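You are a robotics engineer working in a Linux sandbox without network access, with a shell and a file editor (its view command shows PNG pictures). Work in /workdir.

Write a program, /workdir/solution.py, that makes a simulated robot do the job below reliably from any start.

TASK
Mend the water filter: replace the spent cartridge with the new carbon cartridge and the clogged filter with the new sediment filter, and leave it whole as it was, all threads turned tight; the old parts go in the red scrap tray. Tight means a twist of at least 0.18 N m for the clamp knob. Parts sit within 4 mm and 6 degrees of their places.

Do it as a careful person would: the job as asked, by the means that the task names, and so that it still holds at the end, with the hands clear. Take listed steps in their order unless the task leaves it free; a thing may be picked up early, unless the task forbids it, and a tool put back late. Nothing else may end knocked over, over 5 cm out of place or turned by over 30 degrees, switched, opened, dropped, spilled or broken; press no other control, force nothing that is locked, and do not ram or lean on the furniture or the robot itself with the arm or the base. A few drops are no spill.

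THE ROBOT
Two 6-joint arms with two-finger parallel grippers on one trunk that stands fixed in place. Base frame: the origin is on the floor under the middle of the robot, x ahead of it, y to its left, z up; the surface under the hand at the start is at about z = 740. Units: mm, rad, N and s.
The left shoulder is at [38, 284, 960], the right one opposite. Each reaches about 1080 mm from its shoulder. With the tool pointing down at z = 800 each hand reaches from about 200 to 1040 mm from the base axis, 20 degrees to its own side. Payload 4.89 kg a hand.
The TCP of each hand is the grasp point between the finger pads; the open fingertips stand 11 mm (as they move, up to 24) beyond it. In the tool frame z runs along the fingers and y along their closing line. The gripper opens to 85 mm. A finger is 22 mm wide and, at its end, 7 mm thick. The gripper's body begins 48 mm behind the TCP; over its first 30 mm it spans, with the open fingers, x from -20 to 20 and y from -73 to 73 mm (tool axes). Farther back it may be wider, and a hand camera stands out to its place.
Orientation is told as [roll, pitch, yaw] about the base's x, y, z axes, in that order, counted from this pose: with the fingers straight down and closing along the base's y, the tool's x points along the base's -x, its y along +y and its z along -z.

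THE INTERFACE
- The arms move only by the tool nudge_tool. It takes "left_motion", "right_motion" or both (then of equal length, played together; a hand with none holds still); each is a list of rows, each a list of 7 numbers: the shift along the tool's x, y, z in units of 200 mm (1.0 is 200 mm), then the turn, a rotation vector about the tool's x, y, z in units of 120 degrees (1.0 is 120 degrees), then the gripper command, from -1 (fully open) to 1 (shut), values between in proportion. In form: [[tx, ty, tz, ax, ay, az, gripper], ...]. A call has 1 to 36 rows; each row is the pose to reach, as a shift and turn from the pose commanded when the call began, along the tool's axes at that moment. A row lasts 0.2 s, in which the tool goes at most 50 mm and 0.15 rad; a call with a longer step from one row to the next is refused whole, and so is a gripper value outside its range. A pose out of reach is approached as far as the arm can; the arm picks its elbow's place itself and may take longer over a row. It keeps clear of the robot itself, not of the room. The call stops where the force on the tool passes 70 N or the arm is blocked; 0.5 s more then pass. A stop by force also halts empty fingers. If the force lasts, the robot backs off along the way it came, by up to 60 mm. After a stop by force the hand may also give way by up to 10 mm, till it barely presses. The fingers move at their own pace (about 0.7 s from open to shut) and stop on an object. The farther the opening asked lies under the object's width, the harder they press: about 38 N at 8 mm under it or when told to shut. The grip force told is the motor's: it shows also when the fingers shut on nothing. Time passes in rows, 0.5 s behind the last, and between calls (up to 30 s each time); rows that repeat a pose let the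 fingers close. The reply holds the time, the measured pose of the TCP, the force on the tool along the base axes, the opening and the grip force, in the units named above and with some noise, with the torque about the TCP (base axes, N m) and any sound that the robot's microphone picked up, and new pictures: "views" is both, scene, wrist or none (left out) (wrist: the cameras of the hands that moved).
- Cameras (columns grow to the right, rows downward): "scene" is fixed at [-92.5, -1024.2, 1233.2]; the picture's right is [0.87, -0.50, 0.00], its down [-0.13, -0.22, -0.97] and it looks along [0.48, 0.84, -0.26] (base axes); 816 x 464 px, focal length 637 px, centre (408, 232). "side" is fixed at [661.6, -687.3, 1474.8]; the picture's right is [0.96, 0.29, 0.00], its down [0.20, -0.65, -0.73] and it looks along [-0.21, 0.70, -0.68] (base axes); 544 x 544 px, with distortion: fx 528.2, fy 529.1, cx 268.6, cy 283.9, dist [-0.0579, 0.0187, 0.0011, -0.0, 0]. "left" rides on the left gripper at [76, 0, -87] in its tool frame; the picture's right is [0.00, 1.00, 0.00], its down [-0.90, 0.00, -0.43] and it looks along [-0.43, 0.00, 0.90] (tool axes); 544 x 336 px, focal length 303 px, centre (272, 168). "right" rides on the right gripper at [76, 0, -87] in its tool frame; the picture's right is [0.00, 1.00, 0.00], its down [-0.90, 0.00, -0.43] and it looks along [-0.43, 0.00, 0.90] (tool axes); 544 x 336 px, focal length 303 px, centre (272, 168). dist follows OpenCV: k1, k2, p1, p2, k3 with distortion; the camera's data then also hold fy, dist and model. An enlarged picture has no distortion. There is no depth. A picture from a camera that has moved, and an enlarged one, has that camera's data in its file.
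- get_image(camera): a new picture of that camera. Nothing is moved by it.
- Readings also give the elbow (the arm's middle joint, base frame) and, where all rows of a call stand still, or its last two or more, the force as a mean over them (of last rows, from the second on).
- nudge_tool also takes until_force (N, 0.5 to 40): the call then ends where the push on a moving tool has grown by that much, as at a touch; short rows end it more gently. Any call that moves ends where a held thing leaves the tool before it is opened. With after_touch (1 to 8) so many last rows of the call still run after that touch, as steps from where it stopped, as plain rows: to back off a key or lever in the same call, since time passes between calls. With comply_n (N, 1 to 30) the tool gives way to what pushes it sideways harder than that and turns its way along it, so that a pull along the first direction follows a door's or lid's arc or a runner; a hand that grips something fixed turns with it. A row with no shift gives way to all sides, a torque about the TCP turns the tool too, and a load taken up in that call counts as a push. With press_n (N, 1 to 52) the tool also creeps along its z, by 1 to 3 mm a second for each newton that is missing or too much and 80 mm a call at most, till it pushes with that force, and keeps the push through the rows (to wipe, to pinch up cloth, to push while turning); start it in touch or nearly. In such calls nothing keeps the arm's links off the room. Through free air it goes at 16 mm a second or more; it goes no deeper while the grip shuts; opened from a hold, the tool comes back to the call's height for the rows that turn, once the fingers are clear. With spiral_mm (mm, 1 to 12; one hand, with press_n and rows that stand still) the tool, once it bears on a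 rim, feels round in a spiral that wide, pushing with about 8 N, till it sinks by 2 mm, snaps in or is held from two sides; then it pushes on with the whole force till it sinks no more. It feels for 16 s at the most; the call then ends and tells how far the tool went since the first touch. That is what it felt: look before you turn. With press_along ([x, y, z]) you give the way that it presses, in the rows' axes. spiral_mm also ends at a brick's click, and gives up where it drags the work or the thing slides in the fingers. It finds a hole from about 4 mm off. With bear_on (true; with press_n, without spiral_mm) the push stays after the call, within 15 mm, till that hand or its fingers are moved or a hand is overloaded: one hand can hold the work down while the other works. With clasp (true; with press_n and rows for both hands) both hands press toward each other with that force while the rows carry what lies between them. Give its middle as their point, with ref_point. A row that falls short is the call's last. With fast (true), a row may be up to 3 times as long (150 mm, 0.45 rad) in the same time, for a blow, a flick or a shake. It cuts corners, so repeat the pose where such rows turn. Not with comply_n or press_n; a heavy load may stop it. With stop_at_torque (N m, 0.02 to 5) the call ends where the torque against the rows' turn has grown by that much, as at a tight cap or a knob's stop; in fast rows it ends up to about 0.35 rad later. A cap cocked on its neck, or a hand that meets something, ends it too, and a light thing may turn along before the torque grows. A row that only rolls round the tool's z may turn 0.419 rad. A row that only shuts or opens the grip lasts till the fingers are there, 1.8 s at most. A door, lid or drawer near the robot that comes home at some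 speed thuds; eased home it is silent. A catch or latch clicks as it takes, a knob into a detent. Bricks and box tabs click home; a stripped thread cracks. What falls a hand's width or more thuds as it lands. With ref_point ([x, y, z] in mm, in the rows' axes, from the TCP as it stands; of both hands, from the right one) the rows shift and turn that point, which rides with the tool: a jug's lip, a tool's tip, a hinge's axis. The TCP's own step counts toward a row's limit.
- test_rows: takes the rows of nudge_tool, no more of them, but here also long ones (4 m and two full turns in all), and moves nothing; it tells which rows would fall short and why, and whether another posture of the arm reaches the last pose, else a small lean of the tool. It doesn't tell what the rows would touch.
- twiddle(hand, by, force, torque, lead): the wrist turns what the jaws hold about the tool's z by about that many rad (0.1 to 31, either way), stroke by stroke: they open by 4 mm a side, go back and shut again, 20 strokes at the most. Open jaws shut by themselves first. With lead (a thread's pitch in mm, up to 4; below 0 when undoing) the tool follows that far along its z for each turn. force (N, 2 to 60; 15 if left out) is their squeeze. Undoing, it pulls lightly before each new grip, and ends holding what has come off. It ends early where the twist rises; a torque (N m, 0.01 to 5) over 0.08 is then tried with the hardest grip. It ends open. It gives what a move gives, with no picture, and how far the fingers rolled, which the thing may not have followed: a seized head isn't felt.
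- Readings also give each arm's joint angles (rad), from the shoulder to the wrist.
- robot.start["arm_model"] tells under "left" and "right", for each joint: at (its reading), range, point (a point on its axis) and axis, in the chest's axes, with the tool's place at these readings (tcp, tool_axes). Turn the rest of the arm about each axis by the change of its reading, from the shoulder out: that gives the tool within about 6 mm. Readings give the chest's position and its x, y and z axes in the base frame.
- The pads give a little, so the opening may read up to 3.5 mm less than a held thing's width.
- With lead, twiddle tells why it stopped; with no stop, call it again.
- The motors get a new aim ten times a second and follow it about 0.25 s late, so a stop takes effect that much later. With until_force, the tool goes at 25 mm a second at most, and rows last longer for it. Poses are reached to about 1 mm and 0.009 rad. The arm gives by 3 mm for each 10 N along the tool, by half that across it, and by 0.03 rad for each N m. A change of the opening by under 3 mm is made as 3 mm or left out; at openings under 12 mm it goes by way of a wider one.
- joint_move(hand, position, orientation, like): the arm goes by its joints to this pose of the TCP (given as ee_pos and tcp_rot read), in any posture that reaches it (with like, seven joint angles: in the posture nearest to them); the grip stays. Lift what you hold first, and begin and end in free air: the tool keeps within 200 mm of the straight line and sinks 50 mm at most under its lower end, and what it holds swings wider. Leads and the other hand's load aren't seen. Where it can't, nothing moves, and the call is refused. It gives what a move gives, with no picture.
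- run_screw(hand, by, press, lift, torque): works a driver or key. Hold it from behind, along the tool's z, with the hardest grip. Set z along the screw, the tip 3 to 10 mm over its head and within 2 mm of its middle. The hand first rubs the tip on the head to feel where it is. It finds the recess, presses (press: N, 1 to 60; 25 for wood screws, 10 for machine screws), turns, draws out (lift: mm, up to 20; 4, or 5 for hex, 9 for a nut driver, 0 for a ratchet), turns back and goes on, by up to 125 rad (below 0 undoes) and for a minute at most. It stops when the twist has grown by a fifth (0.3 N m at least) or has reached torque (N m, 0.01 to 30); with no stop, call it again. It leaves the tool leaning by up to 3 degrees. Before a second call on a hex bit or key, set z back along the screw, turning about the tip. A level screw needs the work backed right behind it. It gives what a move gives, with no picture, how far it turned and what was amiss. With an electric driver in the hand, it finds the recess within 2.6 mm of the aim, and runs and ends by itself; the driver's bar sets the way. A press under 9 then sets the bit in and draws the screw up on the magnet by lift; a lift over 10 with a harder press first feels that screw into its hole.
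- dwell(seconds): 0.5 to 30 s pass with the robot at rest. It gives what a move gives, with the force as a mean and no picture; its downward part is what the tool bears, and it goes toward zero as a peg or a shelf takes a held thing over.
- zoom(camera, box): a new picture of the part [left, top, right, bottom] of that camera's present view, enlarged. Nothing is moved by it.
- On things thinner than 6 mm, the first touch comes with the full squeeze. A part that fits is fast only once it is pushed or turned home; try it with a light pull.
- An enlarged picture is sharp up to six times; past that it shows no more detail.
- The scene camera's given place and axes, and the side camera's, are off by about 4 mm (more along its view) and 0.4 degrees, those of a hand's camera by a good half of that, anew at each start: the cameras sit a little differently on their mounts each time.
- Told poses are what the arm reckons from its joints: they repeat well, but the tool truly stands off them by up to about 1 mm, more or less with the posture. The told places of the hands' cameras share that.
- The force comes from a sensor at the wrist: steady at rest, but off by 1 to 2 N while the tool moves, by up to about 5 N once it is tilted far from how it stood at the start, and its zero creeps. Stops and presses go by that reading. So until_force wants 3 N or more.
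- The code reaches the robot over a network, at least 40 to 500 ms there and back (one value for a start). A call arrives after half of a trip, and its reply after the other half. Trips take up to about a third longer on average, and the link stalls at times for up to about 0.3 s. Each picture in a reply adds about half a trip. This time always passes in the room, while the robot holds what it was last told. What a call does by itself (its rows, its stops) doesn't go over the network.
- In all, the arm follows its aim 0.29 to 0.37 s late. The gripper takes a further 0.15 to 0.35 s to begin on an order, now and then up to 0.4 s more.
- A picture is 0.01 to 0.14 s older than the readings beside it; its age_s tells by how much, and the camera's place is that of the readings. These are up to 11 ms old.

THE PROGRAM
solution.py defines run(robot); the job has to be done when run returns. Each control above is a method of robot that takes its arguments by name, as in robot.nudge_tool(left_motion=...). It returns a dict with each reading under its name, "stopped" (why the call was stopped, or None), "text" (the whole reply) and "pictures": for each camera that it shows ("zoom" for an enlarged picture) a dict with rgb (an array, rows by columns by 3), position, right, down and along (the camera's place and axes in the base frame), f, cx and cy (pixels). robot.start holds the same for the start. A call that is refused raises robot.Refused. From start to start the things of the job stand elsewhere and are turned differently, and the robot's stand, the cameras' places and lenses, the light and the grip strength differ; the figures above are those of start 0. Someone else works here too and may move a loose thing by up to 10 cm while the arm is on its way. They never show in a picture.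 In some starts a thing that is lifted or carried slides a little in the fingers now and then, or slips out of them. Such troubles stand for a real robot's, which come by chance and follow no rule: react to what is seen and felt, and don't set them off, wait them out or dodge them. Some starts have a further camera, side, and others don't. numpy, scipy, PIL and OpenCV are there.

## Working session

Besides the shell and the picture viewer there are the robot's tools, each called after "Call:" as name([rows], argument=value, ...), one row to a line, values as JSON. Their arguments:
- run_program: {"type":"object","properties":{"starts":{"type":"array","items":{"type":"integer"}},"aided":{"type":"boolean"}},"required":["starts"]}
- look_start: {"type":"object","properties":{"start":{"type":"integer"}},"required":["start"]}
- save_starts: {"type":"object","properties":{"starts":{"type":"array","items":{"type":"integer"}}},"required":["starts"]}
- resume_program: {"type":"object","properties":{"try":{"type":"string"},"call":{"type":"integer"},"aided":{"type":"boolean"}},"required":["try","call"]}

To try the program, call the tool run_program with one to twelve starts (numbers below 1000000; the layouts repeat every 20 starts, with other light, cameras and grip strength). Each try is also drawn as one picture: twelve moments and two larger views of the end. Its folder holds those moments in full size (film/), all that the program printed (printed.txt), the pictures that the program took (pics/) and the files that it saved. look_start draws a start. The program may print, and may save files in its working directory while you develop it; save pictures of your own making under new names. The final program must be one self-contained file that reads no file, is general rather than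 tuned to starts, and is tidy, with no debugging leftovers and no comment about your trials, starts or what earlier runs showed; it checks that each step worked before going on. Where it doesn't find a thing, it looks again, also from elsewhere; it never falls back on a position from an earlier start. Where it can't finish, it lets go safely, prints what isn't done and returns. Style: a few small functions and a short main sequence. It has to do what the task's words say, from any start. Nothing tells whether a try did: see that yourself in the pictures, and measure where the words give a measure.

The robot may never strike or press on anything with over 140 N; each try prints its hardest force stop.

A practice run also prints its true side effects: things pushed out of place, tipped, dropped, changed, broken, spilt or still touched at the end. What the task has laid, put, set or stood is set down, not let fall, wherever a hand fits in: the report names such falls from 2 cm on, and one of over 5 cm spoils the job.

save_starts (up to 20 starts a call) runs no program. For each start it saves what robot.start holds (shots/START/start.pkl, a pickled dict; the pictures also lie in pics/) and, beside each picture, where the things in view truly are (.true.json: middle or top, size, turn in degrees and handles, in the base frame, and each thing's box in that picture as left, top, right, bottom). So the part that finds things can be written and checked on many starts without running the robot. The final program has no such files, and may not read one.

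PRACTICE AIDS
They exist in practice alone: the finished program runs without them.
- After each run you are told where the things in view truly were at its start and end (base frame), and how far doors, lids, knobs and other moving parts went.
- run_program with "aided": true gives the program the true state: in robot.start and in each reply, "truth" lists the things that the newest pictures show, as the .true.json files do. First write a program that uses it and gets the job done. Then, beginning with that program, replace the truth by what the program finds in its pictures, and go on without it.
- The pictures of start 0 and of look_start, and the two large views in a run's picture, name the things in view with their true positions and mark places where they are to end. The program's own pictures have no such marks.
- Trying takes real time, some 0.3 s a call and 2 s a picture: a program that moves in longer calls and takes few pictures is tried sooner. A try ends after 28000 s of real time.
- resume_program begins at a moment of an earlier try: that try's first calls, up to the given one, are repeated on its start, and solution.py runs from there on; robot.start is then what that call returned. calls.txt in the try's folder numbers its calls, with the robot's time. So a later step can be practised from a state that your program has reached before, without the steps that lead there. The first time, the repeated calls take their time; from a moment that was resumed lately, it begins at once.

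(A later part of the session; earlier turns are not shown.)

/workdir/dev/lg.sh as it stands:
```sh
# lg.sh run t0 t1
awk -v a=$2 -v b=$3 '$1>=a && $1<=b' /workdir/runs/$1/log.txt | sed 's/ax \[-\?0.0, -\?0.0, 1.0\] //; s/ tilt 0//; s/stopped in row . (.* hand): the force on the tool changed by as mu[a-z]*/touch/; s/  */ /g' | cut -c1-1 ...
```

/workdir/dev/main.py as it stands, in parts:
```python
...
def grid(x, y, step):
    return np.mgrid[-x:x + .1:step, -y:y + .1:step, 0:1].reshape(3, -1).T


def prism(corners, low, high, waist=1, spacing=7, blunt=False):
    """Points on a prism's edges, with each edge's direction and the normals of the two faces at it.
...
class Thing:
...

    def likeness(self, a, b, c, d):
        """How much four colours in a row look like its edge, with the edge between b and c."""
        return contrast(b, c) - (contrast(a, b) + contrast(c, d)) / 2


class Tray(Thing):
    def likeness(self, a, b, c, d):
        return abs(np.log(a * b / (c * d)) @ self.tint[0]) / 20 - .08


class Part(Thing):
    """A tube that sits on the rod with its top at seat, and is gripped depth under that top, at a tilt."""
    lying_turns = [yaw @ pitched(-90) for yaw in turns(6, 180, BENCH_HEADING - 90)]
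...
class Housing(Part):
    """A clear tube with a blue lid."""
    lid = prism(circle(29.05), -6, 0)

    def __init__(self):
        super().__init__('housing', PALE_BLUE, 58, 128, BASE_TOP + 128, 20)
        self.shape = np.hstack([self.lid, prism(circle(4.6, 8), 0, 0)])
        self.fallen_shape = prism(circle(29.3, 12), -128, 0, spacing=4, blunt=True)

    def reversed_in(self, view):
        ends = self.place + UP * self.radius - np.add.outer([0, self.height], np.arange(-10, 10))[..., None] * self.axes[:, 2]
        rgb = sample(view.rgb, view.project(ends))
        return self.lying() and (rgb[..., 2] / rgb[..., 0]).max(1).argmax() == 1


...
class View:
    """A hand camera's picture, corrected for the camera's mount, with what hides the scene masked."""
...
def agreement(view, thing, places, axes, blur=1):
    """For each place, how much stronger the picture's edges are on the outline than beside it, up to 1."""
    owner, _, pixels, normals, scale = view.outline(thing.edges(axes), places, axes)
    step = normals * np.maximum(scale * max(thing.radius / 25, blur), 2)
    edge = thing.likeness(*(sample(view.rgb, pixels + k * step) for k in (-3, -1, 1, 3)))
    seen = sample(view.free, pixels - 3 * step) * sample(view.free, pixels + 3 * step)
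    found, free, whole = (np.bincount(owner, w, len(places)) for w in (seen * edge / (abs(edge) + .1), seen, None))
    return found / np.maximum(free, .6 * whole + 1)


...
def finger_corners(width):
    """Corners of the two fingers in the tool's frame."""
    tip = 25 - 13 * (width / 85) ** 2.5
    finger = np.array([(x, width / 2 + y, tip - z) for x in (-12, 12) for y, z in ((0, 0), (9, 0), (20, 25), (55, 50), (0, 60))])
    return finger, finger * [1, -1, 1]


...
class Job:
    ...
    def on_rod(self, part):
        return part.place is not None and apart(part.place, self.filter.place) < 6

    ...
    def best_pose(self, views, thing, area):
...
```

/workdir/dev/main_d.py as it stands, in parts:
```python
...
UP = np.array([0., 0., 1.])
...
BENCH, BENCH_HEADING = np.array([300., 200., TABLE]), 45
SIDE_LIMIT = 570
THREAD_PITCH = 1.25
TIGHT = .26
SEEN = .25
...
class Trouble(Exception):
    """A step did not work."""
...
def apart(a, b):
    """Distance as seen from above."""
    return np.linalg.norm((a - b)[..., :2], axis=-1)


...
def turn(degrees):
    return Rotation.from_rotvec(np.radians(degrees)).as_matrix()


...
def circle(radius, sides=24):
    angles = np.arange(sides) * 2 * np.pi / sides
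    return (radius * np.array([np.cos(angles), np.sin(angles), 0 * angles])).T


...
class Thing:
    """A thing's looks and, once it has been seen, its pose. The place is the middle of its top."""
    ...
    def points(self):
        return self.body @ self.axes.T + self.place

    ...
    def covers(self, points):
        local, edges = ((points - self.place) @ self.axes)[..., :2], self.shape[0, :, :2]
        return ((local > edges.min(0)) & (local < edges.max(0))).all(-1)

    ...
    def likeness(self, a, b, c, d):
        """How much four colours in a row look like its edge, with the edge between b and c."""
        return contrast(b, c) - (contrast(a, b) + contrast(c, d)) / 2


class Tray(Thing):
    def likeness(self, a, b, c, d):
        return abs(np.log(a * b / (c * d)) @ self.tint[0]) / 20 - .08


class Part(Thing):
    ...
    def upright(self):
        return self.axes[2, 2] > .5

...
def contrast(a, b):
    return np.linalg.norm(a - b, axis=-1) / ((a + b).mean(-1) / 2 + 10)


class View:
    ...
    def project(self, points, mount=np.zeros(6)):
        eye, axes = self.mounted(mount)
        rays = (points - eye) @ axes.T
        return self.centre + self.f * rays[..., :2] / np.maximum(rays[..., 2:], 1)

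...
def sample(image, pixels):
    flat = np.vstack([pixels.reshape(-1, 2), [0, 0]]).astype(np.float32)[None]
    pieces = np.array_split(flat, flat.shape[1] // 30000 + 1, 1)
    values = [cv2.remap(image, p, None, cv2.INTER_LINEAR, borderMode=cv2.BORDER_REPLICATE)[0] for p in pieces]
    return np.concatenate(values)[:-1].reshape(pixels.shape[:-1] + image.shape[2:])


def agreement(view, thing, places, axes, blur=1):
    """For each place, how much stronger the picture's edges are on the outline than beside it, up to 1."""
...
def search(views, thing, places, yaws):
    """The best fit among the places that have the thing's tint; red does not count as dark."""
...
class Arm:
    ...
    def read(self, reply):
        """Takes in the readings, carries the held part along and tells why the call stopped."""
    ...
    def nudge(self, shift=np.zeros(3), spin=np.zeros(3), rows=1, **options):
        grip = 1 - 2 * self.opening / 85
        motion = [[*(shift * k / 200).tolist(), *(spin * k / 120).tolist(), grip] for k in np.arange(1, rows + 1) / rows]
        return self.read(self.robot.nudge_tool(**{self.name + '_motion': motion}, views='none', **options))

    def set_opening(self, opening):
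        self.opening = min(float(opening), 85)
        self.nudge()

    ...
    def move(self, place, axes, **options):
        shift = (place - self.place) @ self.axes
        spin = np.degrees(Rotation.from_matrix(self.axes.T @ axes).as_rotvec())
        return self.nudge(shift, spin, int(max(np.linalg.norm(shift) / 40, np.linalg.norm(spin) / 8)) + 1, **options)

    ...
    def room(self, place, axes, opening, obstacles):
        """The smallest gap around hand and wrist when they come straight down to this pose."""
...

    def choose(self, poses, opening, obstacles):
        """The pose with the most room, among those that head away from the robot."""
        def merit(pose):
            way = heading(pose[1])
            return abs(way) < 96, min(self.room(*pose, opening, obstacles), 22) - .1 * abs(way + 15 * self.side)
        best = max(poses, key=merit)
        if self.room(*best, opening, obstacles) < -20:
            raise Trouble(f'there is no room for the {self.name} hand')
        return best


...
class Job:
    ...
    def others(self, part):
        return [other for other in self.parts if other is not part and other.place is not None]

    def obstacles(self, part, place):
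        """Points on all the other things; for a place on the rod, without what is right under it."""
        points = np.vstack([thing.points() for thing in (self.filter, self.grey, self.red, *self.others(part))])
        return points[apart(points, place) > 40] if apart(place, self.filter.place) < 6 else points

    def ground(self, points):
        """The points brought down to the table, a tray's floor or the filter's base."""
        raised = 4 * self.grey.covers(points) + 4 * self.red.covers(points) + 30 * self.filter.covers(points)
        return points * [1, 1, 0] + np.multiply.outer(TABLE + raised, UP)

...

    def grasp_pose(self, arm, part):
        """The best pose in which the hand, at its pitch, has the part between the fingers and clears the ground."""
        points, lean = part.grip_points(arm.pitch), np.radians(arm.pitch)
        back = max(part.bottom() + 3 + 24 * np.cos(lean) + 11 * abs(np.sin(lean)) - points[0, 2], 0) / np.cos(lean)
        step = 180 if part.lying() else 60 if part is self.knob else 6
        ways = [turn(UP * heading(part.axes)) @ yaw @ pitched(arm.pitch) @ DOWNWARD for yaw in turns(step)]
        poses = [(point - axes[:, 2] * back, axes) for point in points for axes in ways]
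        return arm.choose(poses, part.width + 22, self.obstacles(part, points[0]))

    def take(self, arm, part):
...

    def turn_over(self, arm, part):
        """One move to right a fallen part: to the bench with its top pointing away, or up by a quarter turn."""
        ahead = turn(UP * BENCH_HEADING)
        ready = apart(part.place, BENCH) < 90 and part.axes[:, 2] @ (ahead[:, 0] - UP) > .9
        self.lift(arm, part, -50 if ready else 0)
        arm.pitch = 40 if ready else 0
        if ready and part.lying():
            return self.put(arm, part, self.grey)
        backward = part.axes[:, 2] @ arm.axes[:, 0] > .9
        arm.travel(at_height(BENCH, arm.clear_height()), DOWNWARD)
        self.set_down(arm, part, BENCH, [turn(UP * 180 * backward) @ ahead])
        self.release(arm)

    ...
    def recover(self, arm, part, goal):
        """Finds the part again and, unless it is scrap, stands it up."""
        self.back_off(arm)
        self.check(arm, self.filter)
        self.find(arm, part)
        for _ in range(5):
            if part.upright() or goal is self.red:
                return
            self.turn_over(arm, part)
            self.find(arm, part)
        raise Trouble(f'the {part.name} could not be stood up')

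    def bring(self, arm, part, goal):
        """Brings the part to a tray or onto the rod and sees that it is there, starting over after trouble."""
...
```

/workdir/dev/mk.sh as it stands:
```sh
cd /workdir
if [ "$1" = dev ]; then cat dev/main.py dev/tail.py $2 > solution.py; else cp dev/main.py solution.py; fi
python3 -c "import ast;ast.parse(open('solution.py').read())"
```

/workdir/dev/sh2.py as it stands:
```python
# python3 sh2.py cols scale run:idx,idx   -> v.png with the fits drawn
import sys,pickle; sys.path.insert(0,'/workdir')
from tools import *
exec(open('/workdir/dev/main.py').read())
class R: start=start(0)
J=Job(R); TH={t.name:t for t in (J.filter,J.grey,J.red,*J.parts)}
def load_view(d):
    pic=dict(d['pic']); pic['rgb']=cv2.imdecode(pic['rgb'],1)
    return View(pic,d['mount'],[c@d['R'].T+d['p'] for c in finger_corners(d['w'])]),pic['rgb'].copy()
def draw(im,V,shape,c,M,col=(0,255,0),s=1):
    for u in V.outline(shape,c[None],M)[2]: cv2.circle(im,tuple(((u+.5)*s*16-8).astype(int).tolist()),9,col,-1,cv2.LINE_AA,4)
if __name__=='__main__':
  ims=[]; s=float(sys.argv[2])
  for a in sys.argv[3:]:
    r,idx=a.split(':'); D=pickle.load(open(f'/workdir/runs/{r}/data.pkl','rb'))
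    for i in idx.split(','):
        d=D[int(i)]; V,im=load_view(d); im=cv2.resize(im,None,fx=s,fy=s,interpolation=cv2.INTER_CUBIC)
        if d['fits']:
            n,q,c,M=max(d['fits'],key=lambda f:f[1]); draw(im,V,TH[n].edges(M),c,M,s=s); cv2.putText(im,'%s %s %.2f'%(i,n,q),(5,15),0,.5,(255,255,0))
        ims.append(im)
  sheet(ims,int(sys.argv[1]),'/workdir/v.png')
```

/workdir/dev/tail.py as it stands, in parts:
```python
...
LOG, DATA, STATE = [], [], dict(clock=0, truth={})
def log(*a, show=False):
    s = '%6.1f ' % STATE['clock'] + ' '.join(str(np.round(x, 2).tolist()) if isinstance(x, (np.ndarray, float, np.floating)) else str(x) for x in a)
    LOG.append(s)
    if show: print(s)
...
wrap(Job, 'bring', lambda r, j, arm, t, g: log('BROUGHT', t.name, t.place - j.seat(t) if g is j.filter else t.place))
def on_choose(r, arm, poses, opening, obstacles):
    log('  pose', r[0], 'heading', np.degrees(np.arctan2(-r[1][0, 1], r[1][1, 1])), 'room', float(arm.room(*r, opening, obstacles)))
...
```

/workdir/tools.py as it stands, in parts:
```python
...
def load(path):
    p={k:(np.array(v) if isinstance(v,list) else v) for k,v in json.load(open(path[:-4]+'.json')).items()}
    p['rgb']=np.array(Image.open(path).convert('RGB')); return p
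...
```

```bash
cd /workdir && python3 - <<'E'
s=open('dev/main.py').read()
s=s.replace('''    def choose(self, poses, opening, obstacles):
''','''    def choose(self, poses, opening, obstacles, least=LEAST_ROOM):
''').replace('''        if self.room(*best, opening, obstacles) < -20:
''','''        if self.room(*best, opening, obstacles) < least:
''').replace('''SIDE_LIMIT = 570
''','''SIDE_LIMIT = 570
LEAST_ROOM = -20
''').replace('''    def grasp_pose(self, arm, part):
''','''    def grasp_pose(self, arm, part, least=LEAST_ROOM):
''').replace('''self.obstacles(part, points[0]))
''','''self.obstacles(part, points[0]), least)
''').replace('''    def turn_over(self, arm, part):
''','''    def make_room(self, arm, part):
        """Moves the parts that stand in the hand's way to a fallen one to freer spots of the grey tray."""
        for other in self.others(part):
            arm.pitch = 0
            pose = self.grasp_pose(arm, part, -np.inf)
            if other.upright() and self.grey.covers(other.place) and arm.room(*pose, part.width + 22, other.points()) < -6:
                self.bring(arm, other, self.grey)

    def turn_over(self, arm, part):
''').replace('''            self.turn_over(arm, part)
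''','''            self.make_room(arm, part)
            self.turn_over(arm, part)
''')
open('dev/main.py','w').write(s)
t=open('dev/tail.py').read()
t=t.replace('def on_choose(r, arm, poses, opening, obstacles):','def on_choose(r, arm, poses, opening, obstacles, least=0):')
open('dev/tail.py','w').write(t)
E
cat > dev/x5.py <<'E'
_lift = Job.lift
def lift(self, arm, part, pitch):
    _lift(self, arm, part, pitch)
    if 'rng' not in STATE:
        STATE['rng'] = np.random.default_rng(int(abs(self.filter.place[0]) * 100)); STATE['done'] = []
        STATE['which'] = ['carbon cartridge'] + (['sediment filter'] if STATE['rng'].random() < .4 else [])
    rng = STATE['rng']
    if part.name in STATE['which'] and part.name not in STATE['done']:
        STATE['done'].append(part.name)
        tip = turn(np.append(rng.uniform(-12, 12, 2), 0))
        arm.move(arm.place + UP * rng.uniform(50, 120), tip @ arm.axes)
        arm.held = None; arm.set_opening(85); arm.opening = part.width - 12; arm.nudge(rows=4)
        raise Trouble('TEST DROP ' + part.name)
Job.lift = lift
E
sh dev/mk.sh dev dev/x4.py
```

```text
(no output)
```

Call:
run_program(starts=[13], aided=true)

```text
start 13: the program ran to its end; ended at 1223 s after 658 calls; force stops 0; side effects: none; picture: runs/033_start13/film.png
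truly, at the start (base frame, mm): water filter middle [693.0, 19.0, 827.0], turned -62.0 degrees; carbon cartridge middle [563.0, 207.0, 781.0], turned -91.0 degrees; sediment filter middle [565.0, 297.0, 765.0], turned -91.0 degrees; clear housing middle [678.0, 48.0, 834.0], turned -62.0 degrees; clamp knob middle [678.0, 48.0, 909.0], turned -62.0 degrees; spent cartridge middle [678.0, 48.0, 807.0], turned -62.0 degrees; clogged filter middle [678.0, 48.0, 866.0], turned -62.0 degrees; filter scrap top [653.0, -263.0, 744.0], turned -100.0 degrees; grey tray middle [644.0, 250.0, 747.0], turned -91.0 degrees
truly, at the end (base frame, mm): water filter middle [693.0, 19.0, 827.0], turned -62.0 degrees; carbon cartridge middle [679.0, 47.0, 807.0], turned -71.0 degrees; sediment filter middle [678.0, 47.0, 866.0], turned -57.0 degrees; clear housing middle [579.0, 118.0, 769.0], turned -91.0 degrees; clamp knob middle [719.0, 262.0, 755.0], turned -72.0 degrees; spent cartridge middle [660.0, -225.0, 781.0], turned -21.0 degrees; clogged filter middle [646.0, -297.0, 765.0], turned -23.0 degrees; filter scrap top [653.0, -263.0, 744.0], turned -100.0 degrees
 505.0 TROUBLE TEST DROP carbon cartridge
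 532.0 TROUBLE the carbon cartridge is not where it was
 675.6 TROUBLE TEST DROP housing
 774.1 TROUBLE the housing was not found
 875.9 TROUBLE the housing was not found
 986.4 TROUBLE the housing was not found
1096.8 TROUBLE the housing was not found
1202.9 TROUBLE the housing was not found
Not done, because the housing was not found: close filter
```

```bash
cd /workdir && sh dev/lg.sh 033_start13 670 776 | head -50
```

```text
 675.6 TROUBLE TEST DROP housing
 687.2 #72 water filter q 0.87 [677.98, 47.06, 782.0] yaw -63 err [0.2, -0.6, 0.0]
 689.9 #73 housing q 0.28 [644.57, 88.47, 898.0] yaw 1 err [65.6, -29.5, 65.0] tilt 90
 689.9 #73 housing q 0.59 [636.62, 133.09, 769.0] ax [1.0, -0.03, 0.0] yaw -2 err [-6.4, 16.9, 0.0] tilt 90
 689.9 #73 housing q 0.17 [677.48, 47.83, 906.0] yaw -1 err [98.5, -70.2, 73.0] tilt 90
 695.7 #75 housing q 0.07 [618.78, 102.51, 868.0] yaw 0 err [39.8, -15.5, 35.0] tilt 90
 695.7 #75 housing q 0.28 [642.02, 115.55, 769.0] ax [1.0, -0.04, 0.0] yaw -2 err [-0.9, -0.1, 0.0] tilt 90
 695.7 #75 housing q 0.09 [679.95, 47.03, 898.0] yaw -1 err [100.9, -71.0, 65.0] tilt 90
 699.1 #76 housing q 0.26 [571.77, 136.85, 868.0] yaw 1 err [-7.2, 18.8, 35.0] tilt 90
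 699.1 #76 housing q 0.52 [635.87, 134.33, 769.0] ax [1.0, -0.02, 0.0] yaw -1 err [-7.1, 17.8, 0.0] tilt 90
 699.1 #76 housing q 0.24 [677.91, 47.02, 906.0] yaw -2 err [98.9, -71.0, 73.0] tilt 90
 704.6 #78 housing q 0.04 [656.48, 134.46, 868.0] yaw 2 err [77.5, 16.5, 35.0] tilt 90
 704.6 #78 housing q 0.28 [641.94, 113.79, 769.0] ax [1.0, -0.04, 0.0] yaw -2 err [-1.0, -1.6, 0.0] tilt 90
 704.6 #78 housing q 0.07 [679.45, 47.17, 898.0] yaw -1 err [100.5, -70.8, 65.0] tilt 90
 708.2 #79 housing q 0.14 [620.12, 107.35, 868.0] yaw 1 err [41.1, -10.6, 35.0] tilt 90
 708.2 #79 housing q 0.42 [629.68, 68.61, 799.0] ax [-0.46, 0.89, 0.0] yaw 117 err [80.1, -106.2, 30.0] tilt 90
 708.2 #79 housing q 0.0 [677.98, 47.06, 898.0] yaw 0 err [99.0, -70.9, 65.0] tilt 90
 714.0 #81 housing q 0.07 [605.47, 62.74, 868.0] yaw -1 err [26.5, -55.3, 35.0] tilt 90
 714.0 #81 housing q 0.18 [621.88, 99.4, 769.0] ax [-0.45, 0.89, 0.0] yaw 117 err [72.0, -75.6, 0.0] tilt 90
 714.0 #81 housing q 0.02 [679.91, 46.87, 898.0] yaw 0 err [100.9, -71.1, 65.0] tilt 90
 718.2 #82 housing q 0.22 [564.59, 183.89, 872.0] yaw -1 err [-14.4, 65.9, 39.0] tilt 90
 718.2 #82 housing q 0.25 [734.6, 333.86, 773.0] ax [0.04, 1.0, 0.0] yaw 87 err [152.8, 151.9, 4.0] tilt 90
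 718.2 #82 housing q -0.06 [679.47, 45.59, 898.0] yaw 0 err [100.5, -72.4, 65.0] tilt 90
 721.2 #83 housing q 0.28 [530.63, 184.13, 872.0] yaw 1 err [-48.4, 66.1, 39.0] tilt 90
 721.2 #83 housing q 0.33 [720.08, 333.91, 773.0] ax [-0.02, 1.0, 0.0] yaw 91 err [142.2, 151.9, 4.0] tilt 90
 721.2 #83 housing q 0.15 [677.35, 47.65, 914.0] yaw 0 err [98.3, -70.4, 81.0] tilt 90
 727.1 #85 housing q 0.01 [692.38, 320.55, 872.0] yaw 2 err [113.4, 202.6, 39.0] tilt 90
 727.1 #85 housing q 0.27 [732.3, 306.66, 773.0] ax [0.03, 1.0, 0.0] yaw 88 err [151.2, 124.7, 4.0] tilt 90
 727.1 #85 housing q 0.1 [678.67, 45.96, 898.0] yaw -1 err [99.7, -72.0, 65.0] tilt 90
 731.9 #86 housing q 0.24 [555.98, 108.58, 868.0] yaw 0 err [-23.0, -9.4, 35.0] tilt 90
 731.9 #86 housing q 0.54 [642.23, 112.67, 769.0] ax [1.0, -0.06, 0.0] yaw -3 err [-0.7, -1.6, 0.0] tilt 90
 731.9 #86 housing q 0.23 [677.61, 46.82, 914.0] yaw -1 err [98.6, -71.2, 81.0] tilt 90
 737.0 #88 housing q 0.07 [620.55, 94.96, 868.0] yaw 0 err [41.6, -23.0, 35.0] tilt 90
 737.0 #88 housing q 0.3 [642.23, 115.94, 769.0] ax [1.0, -0.03, 0.0] yaw -2 err [-0.7, 0.0, 0.0] tilt 90
 737.0 #88 housing q 0.02 [680.48, 47.17, 898.0] yaw 0 err [101.5, -70.8, 65.0] tilt 90
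 741.0 #89 housing q 0.21 [515.92, 116.33, 868.0] yaw 0 err [-63.1, -1.7, 35.0] tilt 90
 741.0 #89 housing q 0.48 [641.69, 114.17, 769.0] ax [1.0, -0.04, 0.0] yaw -2 err [-1.3, -1.3, 0.0] tilt 90
 741.0 #89 housing q 0.09 [678.15, 47.17, 914.0] yaw 0 err [99.2, -70.8, 81.0] tilt 90
 746.1 #91 housing q 0.06 [619.72, 96.13, 868.0] yaw -2 err [40.7, -21.9, 35.0] tilt 90
 746.1 #91 housing q 0.28 [642.01, 121.15, 769.0] ax [1.0, 0.02, 0.0] yaw 1 err [-1.0, 1.6, 0.0] tilt 90
 746.1 #91 housing q 0.05 [679.86, 48.7, 898.0] yaw 0 err [100.9, -69.3, 65.0] tilt 90
 750.7 #92 housing q 0.19 [184.29, 80.02, 868.0] yaw 0 err [-394.7, -38.0, 35.0] tilt 90
 750.7 #92 housing q 0.43 [206.84, 251.79, 769.0] ax [-0.01, 1.0, 0.0] yaw 91 err [-371.4, 69.8, 0.0] tilt 90
 750.7 #92 housing q 0.0 [677.98, 47.06, 898.0] yaw 0 err [99.0, -70.9, 65.0] tilt 90
 755.7 #94 housing q 0.07 [216.2, 257.7, 868.0] yaw -1 err [-362.8, 139.7, 35.0] tilt 90
 755.7 #94 housing q 0.1 [230.96, 281.34, 769.0] ax [1.0, 0.04, 0.0] yaw 2 err [-412.0, 160.5, 0.0] tilt 90
 755.7 #94 housing q 0.0 [677.98, 47.06, 898.0] yaw 0 err [99.0, -70.9, 65.0] tilt 90
 759.1 #95 housing q 0.18 [187.87, 291.74, 868.0] yaw 0 err [-391.1, 173.7, 35.0] tilt 90
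 759.1 #95 housing q 0.38 [192.21, 395.71, 769.0] ax [0.06, 1.0, 0.0] yaw 87 err [-390.3, 213.8, 0.0] tilt 90
 759.1 #95 housing q 0.0 [677.98, 47.06, 898.0] yaw 0 err [99.0, -70.9, 65.0] tilt 90
```

```bash
cd /workdir/dev && python3 sh2.py 2 1.3 033_start13:73,74,75,86
```

```text
(no output)
```

View /workdir/v.png

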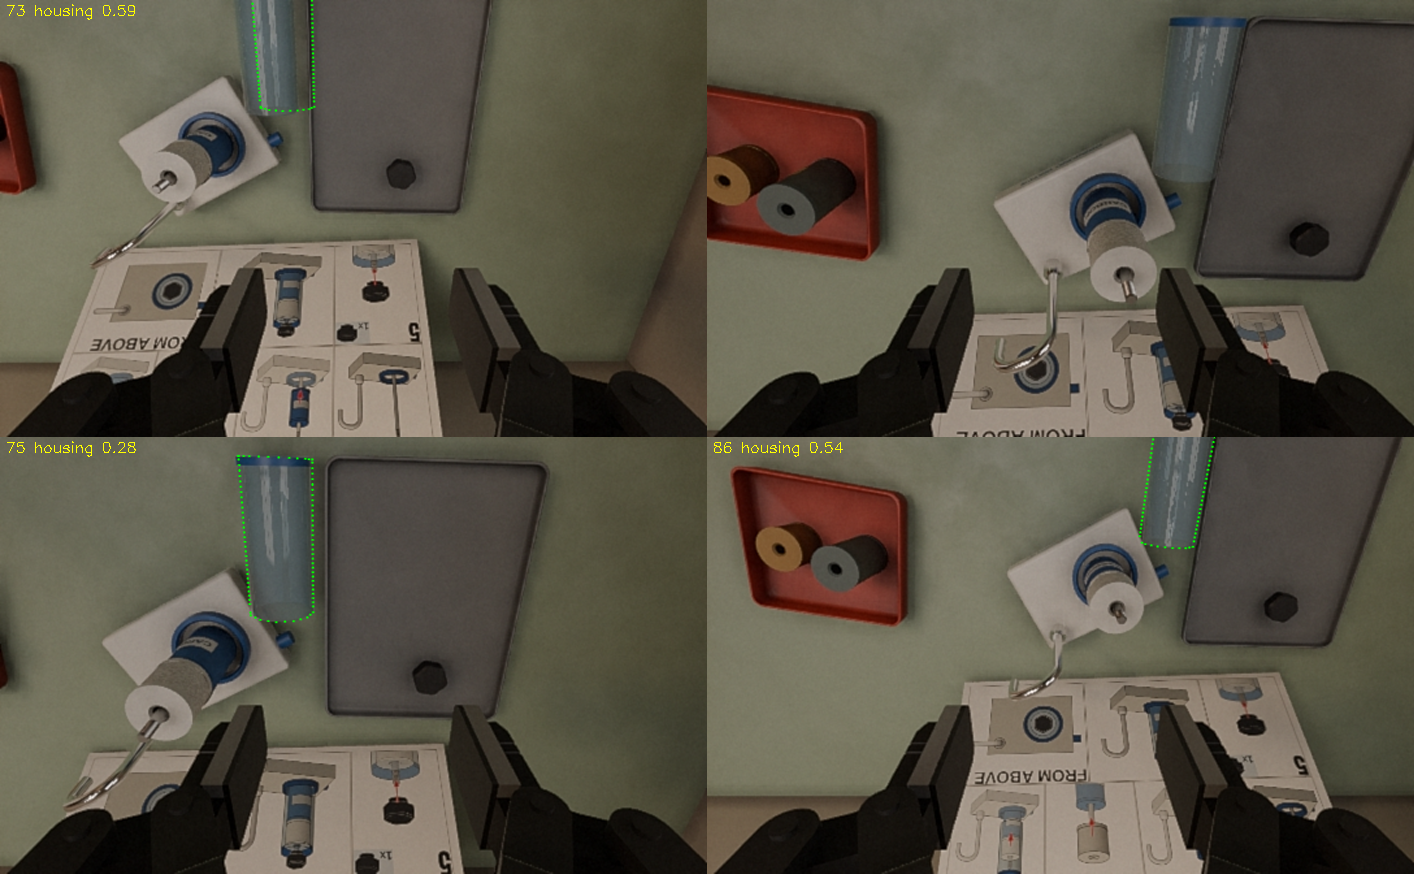

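```bash
cd /workdir/dev && cat > t40.py <<'E'
import sys; sys.argv=['x']
exec(open('sh2.py').read().split("if __name__")[0])
D=pickle.load(open('/workdir/runs/033_start13/data.pkl','rb'))
th=J.housing
for i in (75,78,88):
    n,q,c,M=max(D[i]['fits'],key=lambda f:f[1])
    for k in (i-1,i):
        V,im=load_view(D[k])
        tint=np.log(V.rgb)@np.float32(th.tint).T
        out=[]
        for depth in (3,10,30,64,120):
            inner=V.project(c+(circle(.8*th.radius,12)-depth*UP)@M.T); outer=V.project(c+circle(1.8*th.radius,12))
            lead=sample(tint,inner)-np.median(sample(tint,outer),0)
            out.append(round(float(np.clip(lead,0,1).min(1).mean()),2))
        print(i,k,round(q,2),'agree',agreement(V,th,c[None],M).round(2),'tint by depth',out)
E
python3 t40.py; ls; grep -n "def \|^[a-z]" t2[0-9].py t3[0-9].py 2>/dev/null | head -0
```

```text
75 74 0.28 agree [0.16] tint by depth [0.54, 0.64, 0.73, 0.78, 0.79]
75 75 0.28 agree [0.4] tint by depth [0.58, 0.66, 0.78, 0.86, 0.88]
78 77 0.28 agree [0.25] tint by depth [0.51, 0.6, 0.7, 0.75, 0.81]
78 78 0.28 agree [0.32] tint by depth [0.57, 0.62, 0.77, 0.83, 0.91]
88 87 0.3 agree [0.2] tint by depth [0.55, 0.63, 0.71, 0.78, 0.71]
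88 88 0.3 agree [0.4] tint by depth [0.57, 0.62, 0.78, 0.84, 0.83]
c1.py
data.py
dp.py
e1.py
e2.py
e3.py
e4.py
e5.py
e6.py
e7.py
e8.py
e9.py
g1.py
g2.py
lg.sh
lib0.py
main.py
main_a.py
main_b.py
main_c.py
main_d.py
main_f.py
mk.sh
model.py
mounts.pkl
see.py
sh2.py
show.py
t1.py
t10.py
t11.py
t12.py
t13.py
t14.py
t14h.py
t15.py
t16.py
t17.py
t18.py
t2.py
t20.py
t21.py
t22.py
t23.py
t24.py
t25.py
t26.py
t27.py
t28.py
t29.py
t3.py
t30.py
t31.py
t32.py
t33.py
t34.py
t35.py
t36.py
t4.py
t40.py
t5.py
t6.py
t7.py
t8.py
t9.py
tail.py
vis.py
x1.py
x2.py
x3.py
x4.py
x5.py
```

```bash
cd /workdir/dev && cat > t41.py <<'E'
import sys,glob; sys.argv=['x']
exec(open('sh2.py').read().split("if __name__")[0])
th=J.housing
cases=[]
for f in sorted(glob.glob('/workdir/runs/0[123]*/data.pkl')):
    try: D=pickle.load(open(f,'rb'))
    except Exception: continue
    for i,d in enumerate(D):
        if not isinstance(d,dict) or d.get('n')!=2 or 'fits' not in d: continue
        for fit_ in d['fits']:
            if fit_[0]=='housing' and len(fit_)==4 and abs(fit_[3][2,2])<.5:
                n,q,c,M=fit_
                t=[t for k in (i,i-1) for t in (D[k]['truth'] or []) if t['name']=='clear housing']
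                if D[i]['truth'] is None: continue
                mid=c-M[:,2]*64
                good=bool(t) and t[0]['tilt']>60 and apart(mid,np.array(t[0]['centre']))<6
                far=(not t) or apart(mid,np.array(t[0]['centre']))>50
                if good or far: cases.append((f.split('/')[3],i,q,c,M,good,[D[i-1],D[i]]))
print(len(cases))
pickle.dump(cases,open('/tmp/hcases.pkl','wb'))
E
python3 t41.py; cat > t42.py <<'E'
import sys,glob; sys.argv=['x']
exec(open('sh2.py').read().split("if __name__")[0])
th=J.housing
cases=pickle.load(open('/tmp/hcases.pkl','rb'))
L={'now':lambda a,b,c,d:Thing.likeness(th,a,b,c,d),
 'tint':lambda a,b,c,d:abs(np.log(a*b/(c*d))@np.array([-4,0,4]))/8-.05,
 'half':lambda a,b,c,d:contrast(b,c)-np.minimum(contrast(a,b),contrast(c,d)),
 'mix':lambda a,b,c,d:Thing.likeness(th,a,b,c,d)+abs(np.log(a*b/(c*d))@np.array([-4,0,4]))/16-.03,
}
for r,i,q,c,M,good,ds in cases:
    Vs=[load_view(d)[0] for d in ds]; row=[]
    for k,f in L.items():
        th.likeness=f
        row.append(round(float(np.mean([agreement(V,th,c[None],M) for V in Vs])),2))
    tt=[]
    for V in Vs:
        tint=np.log(V.rgb)@np.float32(th.tint).T
        inner=V.project(c+(circle(.8*th.radius,12)[None]-np.array([10,40,64,90,118])[:,None,None]*UP).reshape(-1,3)@M.T); outer=V.project(c-64*M[:,2]+circle(90,24))
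        tt.append(round(float(np.clip(sample(tint,inner)-np.median(sample(tint,outer),0),0,1).mean()),2))
    if good or q>.15: print('GOOD' if good else 'bad ',r,i,round(q,2),row,tt)
E
python3 t42.py | sort | head -70
```

```text
84
GOOD 021_start6 68 0.56 [0.56, 0.58, 0.67, 0.68] [0.92, 0.81]
GOOD 021_start6 73 0.58 [0.58, 0.58, 0.68, 0.68] [0.9, 0.81]
GOOD 021_start6 78 0.58 [0.58, 0.58, 0.69, 0.69] [0.91, 0.82]
GOOD 021_start6 83 0.57 [0.57, 0.58, 0.68, 0.67] [0.9, 0.8]
GOOD 021_start6 88 0.57 [0.57, 0.59, 0.68, 0.69] [0.91, 0.8]
GOOD 031_start18 80 0.7 [0.7, 0.67, 0.8, 0.79] [1.0, 1.0]
GOOD 031_start18 85 0.38 [0.38, 0.64, 0.54, 0.54] [1.0, 0.97]
GOOD 031_start8 103 0.58 [0.58, 0.71, 0.65, 0.72] [1.0, 1.0]
GOOD 031_start8 83 0.58 [0.58, 0.7, 0.65, 0.71] [1.0, 1.0]
GOOD 031_start8 88 0.58 [0.58, 0.71, 0.65, 0.72] [1.0, 1.0]
GOOD 031_start8 93 0.59 [0.59, 0.7, 0.65, 0.72] [1.0, 1.0]
GOOD 031_start8 98 0.59 [0.59, 0.7, 0.65, 0.71] [1.0, 1.0]
GOOD 033_start13 108 0.25 [0.26, 0.55, 0.38, 0.45] [0.85, 0.86]
GOOD 033_start13 167 0.28 [0.29, 0.57, 0.48, 0.43] [0.88, 0.88]
GOOD 033_start13 170 0.3 [0.33, 0.55, 0.46, 0.51] [0.84, 0.88]
GOOD 033_start13 185 0.28 [0.28, 0.54, 0.49, 0.43] [0.82, 0.86]
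GOOD 033_start13 202 0.25 [0.25, 0.58, 0.42, 0.41] [0.84, 0.89]
GOOD 033_start13 205 0.27 [0.27, 0.5, 0.43, 0.39] [0.82, 0.88]
GOOD 033_start13 214 0.25 [0.25, 0.56, 0.45, 0.43] [0.81, 0.87]
GOOD 033_start13 75 0.28 [0.28, 0.57, 0.47, 0.43] [0.83, 0.88]
GOOD 033_start13 78 0.28 [0.28, 0.58, 0.42, 0.48] [0.84, 0.87]
GOOD 033_start13 88 0.3 [0.3, 0.55, 0.51, 0.45] [0.81, 0.86]
GOOD 033_start13 91 0.28 [0.28, 0.48, 0.45, 0.38] [0.81, 0.88]
bad  019_start2 116 0.16 [0.08, -0.2, 0.21, -0.05] [0.11, 0.16]
bad  019_start2 135 0.16 [0.05, -0.18, 0.17, -0.1] [0.07, 0.13]
bad  019_start2 140 0.19 [0.08, -0.2, 0.21, -0.05] [0.1, 0.15]
bad  019_start2 159 0.17 [-0.0, -0.21, 0.14, -0.15] [0.07, 0.13]
bad  019_start2 92 0.17 [0.07, -0.21, 0.16, -0.07] [0.12, 0.17]
bad  019_start2 98 0.17 [0.04, -0.02, 0.24, -0.07] [0.2, 0.23]
bad  031_start13 37 0.17 [0.17, -0.05, 0.3, 0.09] [0.12, 0.22]
bad  031_start3 72 0.16 [0.16, -0.11, 0.27, 0.06] [0.11, 0.05]
bad  031_start7 62 0.16 [0.16, -0.1, 0.29, 0.08] [0.27, 0.07]
bad  031_start8 73 0.32 [0.34, -0.11, 0.47, 0.29] [0.08, 0.08]
bad  031_start8 76 0.23 [0.34, -0.17, 0.49, 0.25] [0.24, 0.19]
bad  033_start13 105 0.23 [0.23, 0.1, 0.4, 0.22] [0.35, 0.51]
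bad  033_start13 115 0.27 [0.32, -0.14, 0.46, 0.23] [0.19, 0.16]
bad  033_start13 118 0.25 [0.25, 0.08, 0.39, 0.23] [0.3, 0.5]
bad  033_start13 121 0.23 [0.23, 0.08, 0.4, 0.22] [0.3, 0.5]
bad  033_start13 130 0.18 [0.35, 0.27, 0.52, 0.33] [0.2, 0.06]
bad  033_start13 135 0.23 [0.23, 0.1, 0.4, 0.23] [0.43, 0.49]
bad  033_start13 138 0.25 [0.25, 0.09, 0.39, 0.23] [0.3, 0.52]
bad  033_start13 144 0.25 [0.32, -0.15, 0.47, 0.23] [0.22, 0.14]
bad  033_start13 147 0.23 [0.32, -0.15, 0.47, 0.23] [0.28, 0.19]
bad  033_start13 150 0.23 [0.23, 0.07, 0.38, 0.2] [0.35, 0.48]
bad  033_start13 153 0.24 [0.24, 0.07, 0.38, 0.21] [0.29, 0.51]
bad  033_start13 162 0.2 [0.36, 0.29, 0.52, 0.34] [0.24, 0.01]
bad  033_start13 173 0.27 [0.27, 0.08, 0.38, 0.23] [0.3, 0.51]
bad  033_start13 176 0.26 [0.34, -0.15, 0.49, 0.25] [0.16, 0.17]
bad  033_start13 179 0.27 [0.32, -0.16, 0.47, 0.23] [0.2, 0.18]
bad  033_start13 182 0.25 [0.25, 0.08, 0.37, 0.22] [0.3, 0.48]
bad  033_start13 194 0.19 [0.33, 0.29, 0.5, 0.32] [0.19, 0.11]
bad  033_start13 199 0.24 [0.24, 0.11, 0.4, 0.24] [0.32, 0.52]
bad  033_start13 208 0.24 [0.31, -0.13, 0.47, 0.22] [0.19, 0.17]
bad  033_start13 211 0.25 [0.35, -0.16, 0.49, 0.26] [0.2, 0.18]
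bad  033_start13 217 0.22 [0.22, 0.08, 0.38, 0.21] [0.31, 0.5]
bad  033_start13 226 0.22 [0.39, 0.26, 0.54, 0.36] [0.23, 0.0]
bad  033_start13 81 0.18 [0.28, 0.08, 0.44, 0.26] [0.38, 0.44]
bad  033_start13 85 0.27 [0.32, -0.16, 0.45, 0.23] [0.19, 0.17]
```

```bash
cd /workdir && python3 - <<'E'
s=open('dev/main.py').read()
s=s.replace('''    def likeness(self, a, b, c, d):
        """How much''','''    def likeness(self, axes, a, b, c, d):
        """How much''')
s=s.replace('''        return contrast(b, c) - (contrast(a, b) + contrast(c, d)) / 2


class Tray(Thing):
    def likeness(self, a, b, c, d):
        return abs(np.log(a * b / (c * d)) @ self.tint[0]) / 20 - .08
''','''        return contrast(b, c) - (contrast(a, b) + contrast(c, d)) / 2

    def tint_step(self, a, b, c, d):
        return abs(np.log(a * b / (c * d)) @ self.tint[0])


class Tray(Thing):
    def likeness(self, axes, *colours):
        return self.tint_step(*colours) / 20 - .08
''')
s=s.replace('''    """A clear tube with a blue lid."""''','''    """A clear tube with a blue lid. Where it lies, its outline shows by the tint alone."""''')
s=s.replace('''        self.fallen_shape = prism(circle(29.3, 12), -128, 0, spacing=4, blunt=True)
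''','''        self.fallen_shape = prism(circle(29.3, 12), -128, 0, spacing=4, blunt=True)

    def likeness(self, axes, *colours):
        return super().likeness(axes, *colours) if axes[2, 2] > .5 else self.tint_step(*colours) / 8 - .05
''')
s=s.replace('edge = thing.likeness(*(sample','edge = thing.likeness(axes, *(sample')
open('dev/main.py','w').write(s)
E
cd dev; cat > t43.py <<'E'
import sys,glob; sys.argv=['x']
exec(open('sh2.py').read().split("if __name__")[0])
from multiprocessing import Pool
th=J.housing
jobs=[]
for r,lo,hi in (('021_start6',60,90),('031_start18',70,90),('031_start8',68,104),('033_start13',72,125)):
    D=pickle.load(open(f'/workdir/runs/{r}/data.pkl','rb'))
    for i in range(lo,min(hi,len(D))):
        f=[f for f in D[i]['fits'] if f[0]=='housing']
        if len(f)==3: jobs.append((r,i,[D[k] for k in range(i-D[i]['n']+1,i+1)],max(f,key=lambda f:f[1])))
def work(j):
    r,i,ds,old=j; d=ds[-1]
    for n,(p,M) in d['known'].items(): TH[n].place,TH[n].axes=p,M
    ignore=[p for p in J.others(th) if not J.on_rod(p)]
    Vs=[]
    for x in ds:
        pic=dict(x['pic']); pic['rgb']=cv2.imdecode(pic['rgb'],1)
        Vs.append(View(pic,x['mount'],[c@x['R'].T+x['p'] for c in finger_corners(x['w'])]+[p.points() for p in ignore]))
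    area=old[2]+grid(30,30,2) if len(ds)==2 else d['p']+[54,0,0]+grid(180,180,4)
    q,c,M=J.best_pose(Vs,th,area)
    t=[t for t in d['truth'] or [] if t['name']=='clear housing']
    e=lambda c,M: round(float(np.linalg.norm(c-64*M[:,2]-t[0]['centre']))) if t else None
    return f'{r} {i} n{len(ds)} old {old[1]:.2f} {e(old[2],old[3])} new {q:.2f} {e(c,M)} {"up" if M[2,2]>.5 else "ly"}'
with Pool(6) as p: print('\n'.join(p.map(work,jobs)))
E
python3 t43.py | column -c 160
```

```text
bash: column: command not found
Exception ignored on flushing sys.stdout:
BrokenPipeError: [Errno 32] Broken pipe
```

```bash
cd /workdir/dev; python3 t43.py | sed 's/_start/s/' | paste - -
```

```text
021s6 66 n1 old 0.56 8 new 0.59 8 ly	021s6 68 n2 old 0.56 3 new 0.61 8 ly
021s6 71 n1 old 0.55 4 new 0.65 4 ly	021s6 73 n2 old 0.58 3 new 0.61 8 ly
021s6 76 n1 old 0.54 8 new 0.65 4 ly	021s6 78 n2 old 0.58 3 new 0.61 8 ly
021s6 81 n1 old 0.55 3 new 0.64 9 ly	021s6 83 n2 old 0.57 3 new 0.60 8 ly
021s6 86 n1 old 0.57 3 new 0.65 4 ly	021s6 88 n2 old 0.57 3 new 0.61 4 ly
031s18 78 n1 old 0.59 5 new 0.64 5 ly	031s18 80 n2 old 0.70 5 new 0.68 5 ly
031s18 83 n1 old 0.55 0 new 0.68 2 ly	031s18 85 n2 old 0.38 1 new 0.65 1 ly
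031s18 89 n1 old 0.80 1 new 0.80 0 up	031s8 69 n2 old 0.08 379 new 0.08 466 ly
031s8 70 n1 old 0.22 410 new 0.13 513 up	031s8 71 n1 old 0.26 655 new 0.22 674 up
031s8 73 n2 old 0.32 655 new 0.08 633 up	031s8 74 n1 old 0.29 461 new 0.12 584 up
031s8 76 n2 old 0.23 462 new 0.03 471 up	031s8 77 n1 old 0.47 458 new 0.31 4 ly
031s8 79 n2 old 0.10 480 new 0.12 467 ly	031s8 80 n1 old 0.25 494 new 0.45 710 ly
031s8 81 n1 old 0.54 2 new 0.69 2 ly	031s8 83 n2 old 0.58 2 new 0.70 1 ly
031s8 86 n1 old 0.57 2 new 0.72 2 ly	031s8 88 n2 old 0.58 2 new 0.70 2 ly
031s8 91 n1 old 0.58 2 new 0.72 2 ly	031s8 93 n2 old 0.59 2 new 0.71 2 ly
031s8 96 n1 old 0.59 2 new 0.72 1 ly	031s8 98 n2 old 0.59 2 new 0.71 2 ly
031s8 101 n1 old 0.59 2 new 0.72 1 ly	031s8 103 n2 old 0.58 2 new 0.71 2 ly
033s13 73 n1 old 0.59 18 new 0.62 2 ly	033s13 75 n2 old 0.28 1 new 0.58 1 ly
033s13 76 n1 old 0.52 19 new 0.61 2 ly	033s13 78 n2 old 0.28 2 new 0.58 1 ly
033s13 79 n1 old 0.42 136 new 0.64 1 ly	033s13 81 n2 old 0.18 104 new 0.58 1 ly
033s13 82 n1 old 0.25 216 new 0.19 241 up	033s13 83 n1 old 0.33 208 new 0.24 92 up
033s13 85 n2 old 0.27 196 new 0.10 139 up	033s13 86 n1 old 0.54 2 new 0.53 2 ly
033s13 88 n2 old 0.30 1 new 0.55 1 ly	033s13 89 n1 old 0.48 2 new 0.56 3 ly
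033s13 91 n2 old 0.28 2 new 0.53 1 ly	033s13 92 n1 old 0.43 378 new 0.37 394 ly
033s13 94 n2 old 0.10 442 new 0.11 452 ly	033s13 95 n1 old 0.38 445 new 0.41 409 ly
033s13 97 n2 old 0.05 402 new 0.14 463 ly	033s13 98 n1 old 0.65 379 new 0.50 379 ly
033s13 100 n2 old 0.10 388 new 0.12 390 ly	033s13 103 n1 old 0.58 23 new 0.62 2 ly
033s13 105 n2 old 0.23 96 new 0.56 1 ly	033s13 106 n1 old 0.50 19 new 0.60 6 ly
033s13 108 n2 old 0.25 2 new 0.57 1 ly	033s13 109 n1 old 0.43 138 new 0.64 2 ly
033s13 111 n2 old 0.12 107 new 0.57 1 ly	033s13 112 n1 old 0.22 232 new 0.15 80 up
033s13 113 n1 old 0.31 206 new 0.17 102 up	033s13 115 n2 old 0.27 196 new 0.06 142 up
033s13 116 n1 old 0.46 2 new 0.54 2 ly	033s13 118 n2 old 0.25 98 new 0.56 2 ly
033s13 119 n1 old 0.52 2 new 0.59 2 ly	033s13 121 n2 old 0.23 96 new 0.57 1 ly
033s13 122 n1 old 0.47 379 new 0.37 379 ly	033s13 124 n2 old 0.11 392 new 0.14 423 ly
```

```bash
cd /workdir/dev; python3 - <<'E'
s=open('t43.py').read()
a=s.index('for r,lo,hi'); b=s.index('def work')
s=s[:a]+'''for f in sorted(glob.glob('/workdir/runs/0[23]*/data.pkl')):
    r=f.split('/')[3]
    if int(r[:3])<22 or r.startswith('033') or r=='031_start8': continue
    D=pickle.load(open(f,'rb'))
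    for i,d in enumerate(D):
        f=[f for f in d['fits'] if f[0]=='housing']
        if len(f)==3 and max(f,key=lambda f:f[1])[3][2,2]>.5: jobs.append((r,i,[D[k] for k in range(i-D[i]['n']+1,i+1)],max(f,key=lambda f:f[1])))
'''+s[b:]
s=s.replace('''{"up" if M[2,2]>.5 else "ly"}\'''','''{"up" if M[2,2]>.5 else "ly"} ly={search(Vs,th,J.ground(area)+29*UP,th.lying_turns)[0]:.2f}\'''')
open('t44.py','w').write(s)
E
python3 t44.py | sed 's/_start/s/' | paste - -
```

```text
030s115 35 n1 old 0.81 1 new 0.81 1 up ly=0.46	030s115 37 n2 old 0.71 1 new 0.71 1 up ly=0.25
031s13 35 n1 old 0.65 2 new 0.65 1 up ly=0.41	031s13 37 n2 old 0.66 1 new 0.66 1 up ly=0.19
031s18 89 n1 old 0.80 1 new 0.80 0 up ly=0.42	031s18 91 n2 old 0.79 1 new 0.79 1 up ly=0.02
031s3 70 n1 old 0.83 1 new 0.83 1 up ly=0.38	031s3 72 n2 old 0.78 0 new 0.79 1 up ly=0.05
031s7 60 n1 old 0.82 1 new 0.82 1 up ly=0.37	031s7 62 n2 old 0.76 1 new 0.77 2 up ly=0.04
```

```bash
cd /workdir && cat >> dev/tail.py <<'E'
_make_room = Job.make_room
def make_room(self, arm, part):
    before = [p.place for p in self.parts]; _make_room(self, arm, part)
    moved = [p.name for p, b in zip(self.parts, before) if p.place is not b]
    if moved: log('MADE ROOM', moved, show=True)
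Job.make_room = make_room
E
sh dev/mk.sh dev dev/x5.py
```

```text
(no output)
```

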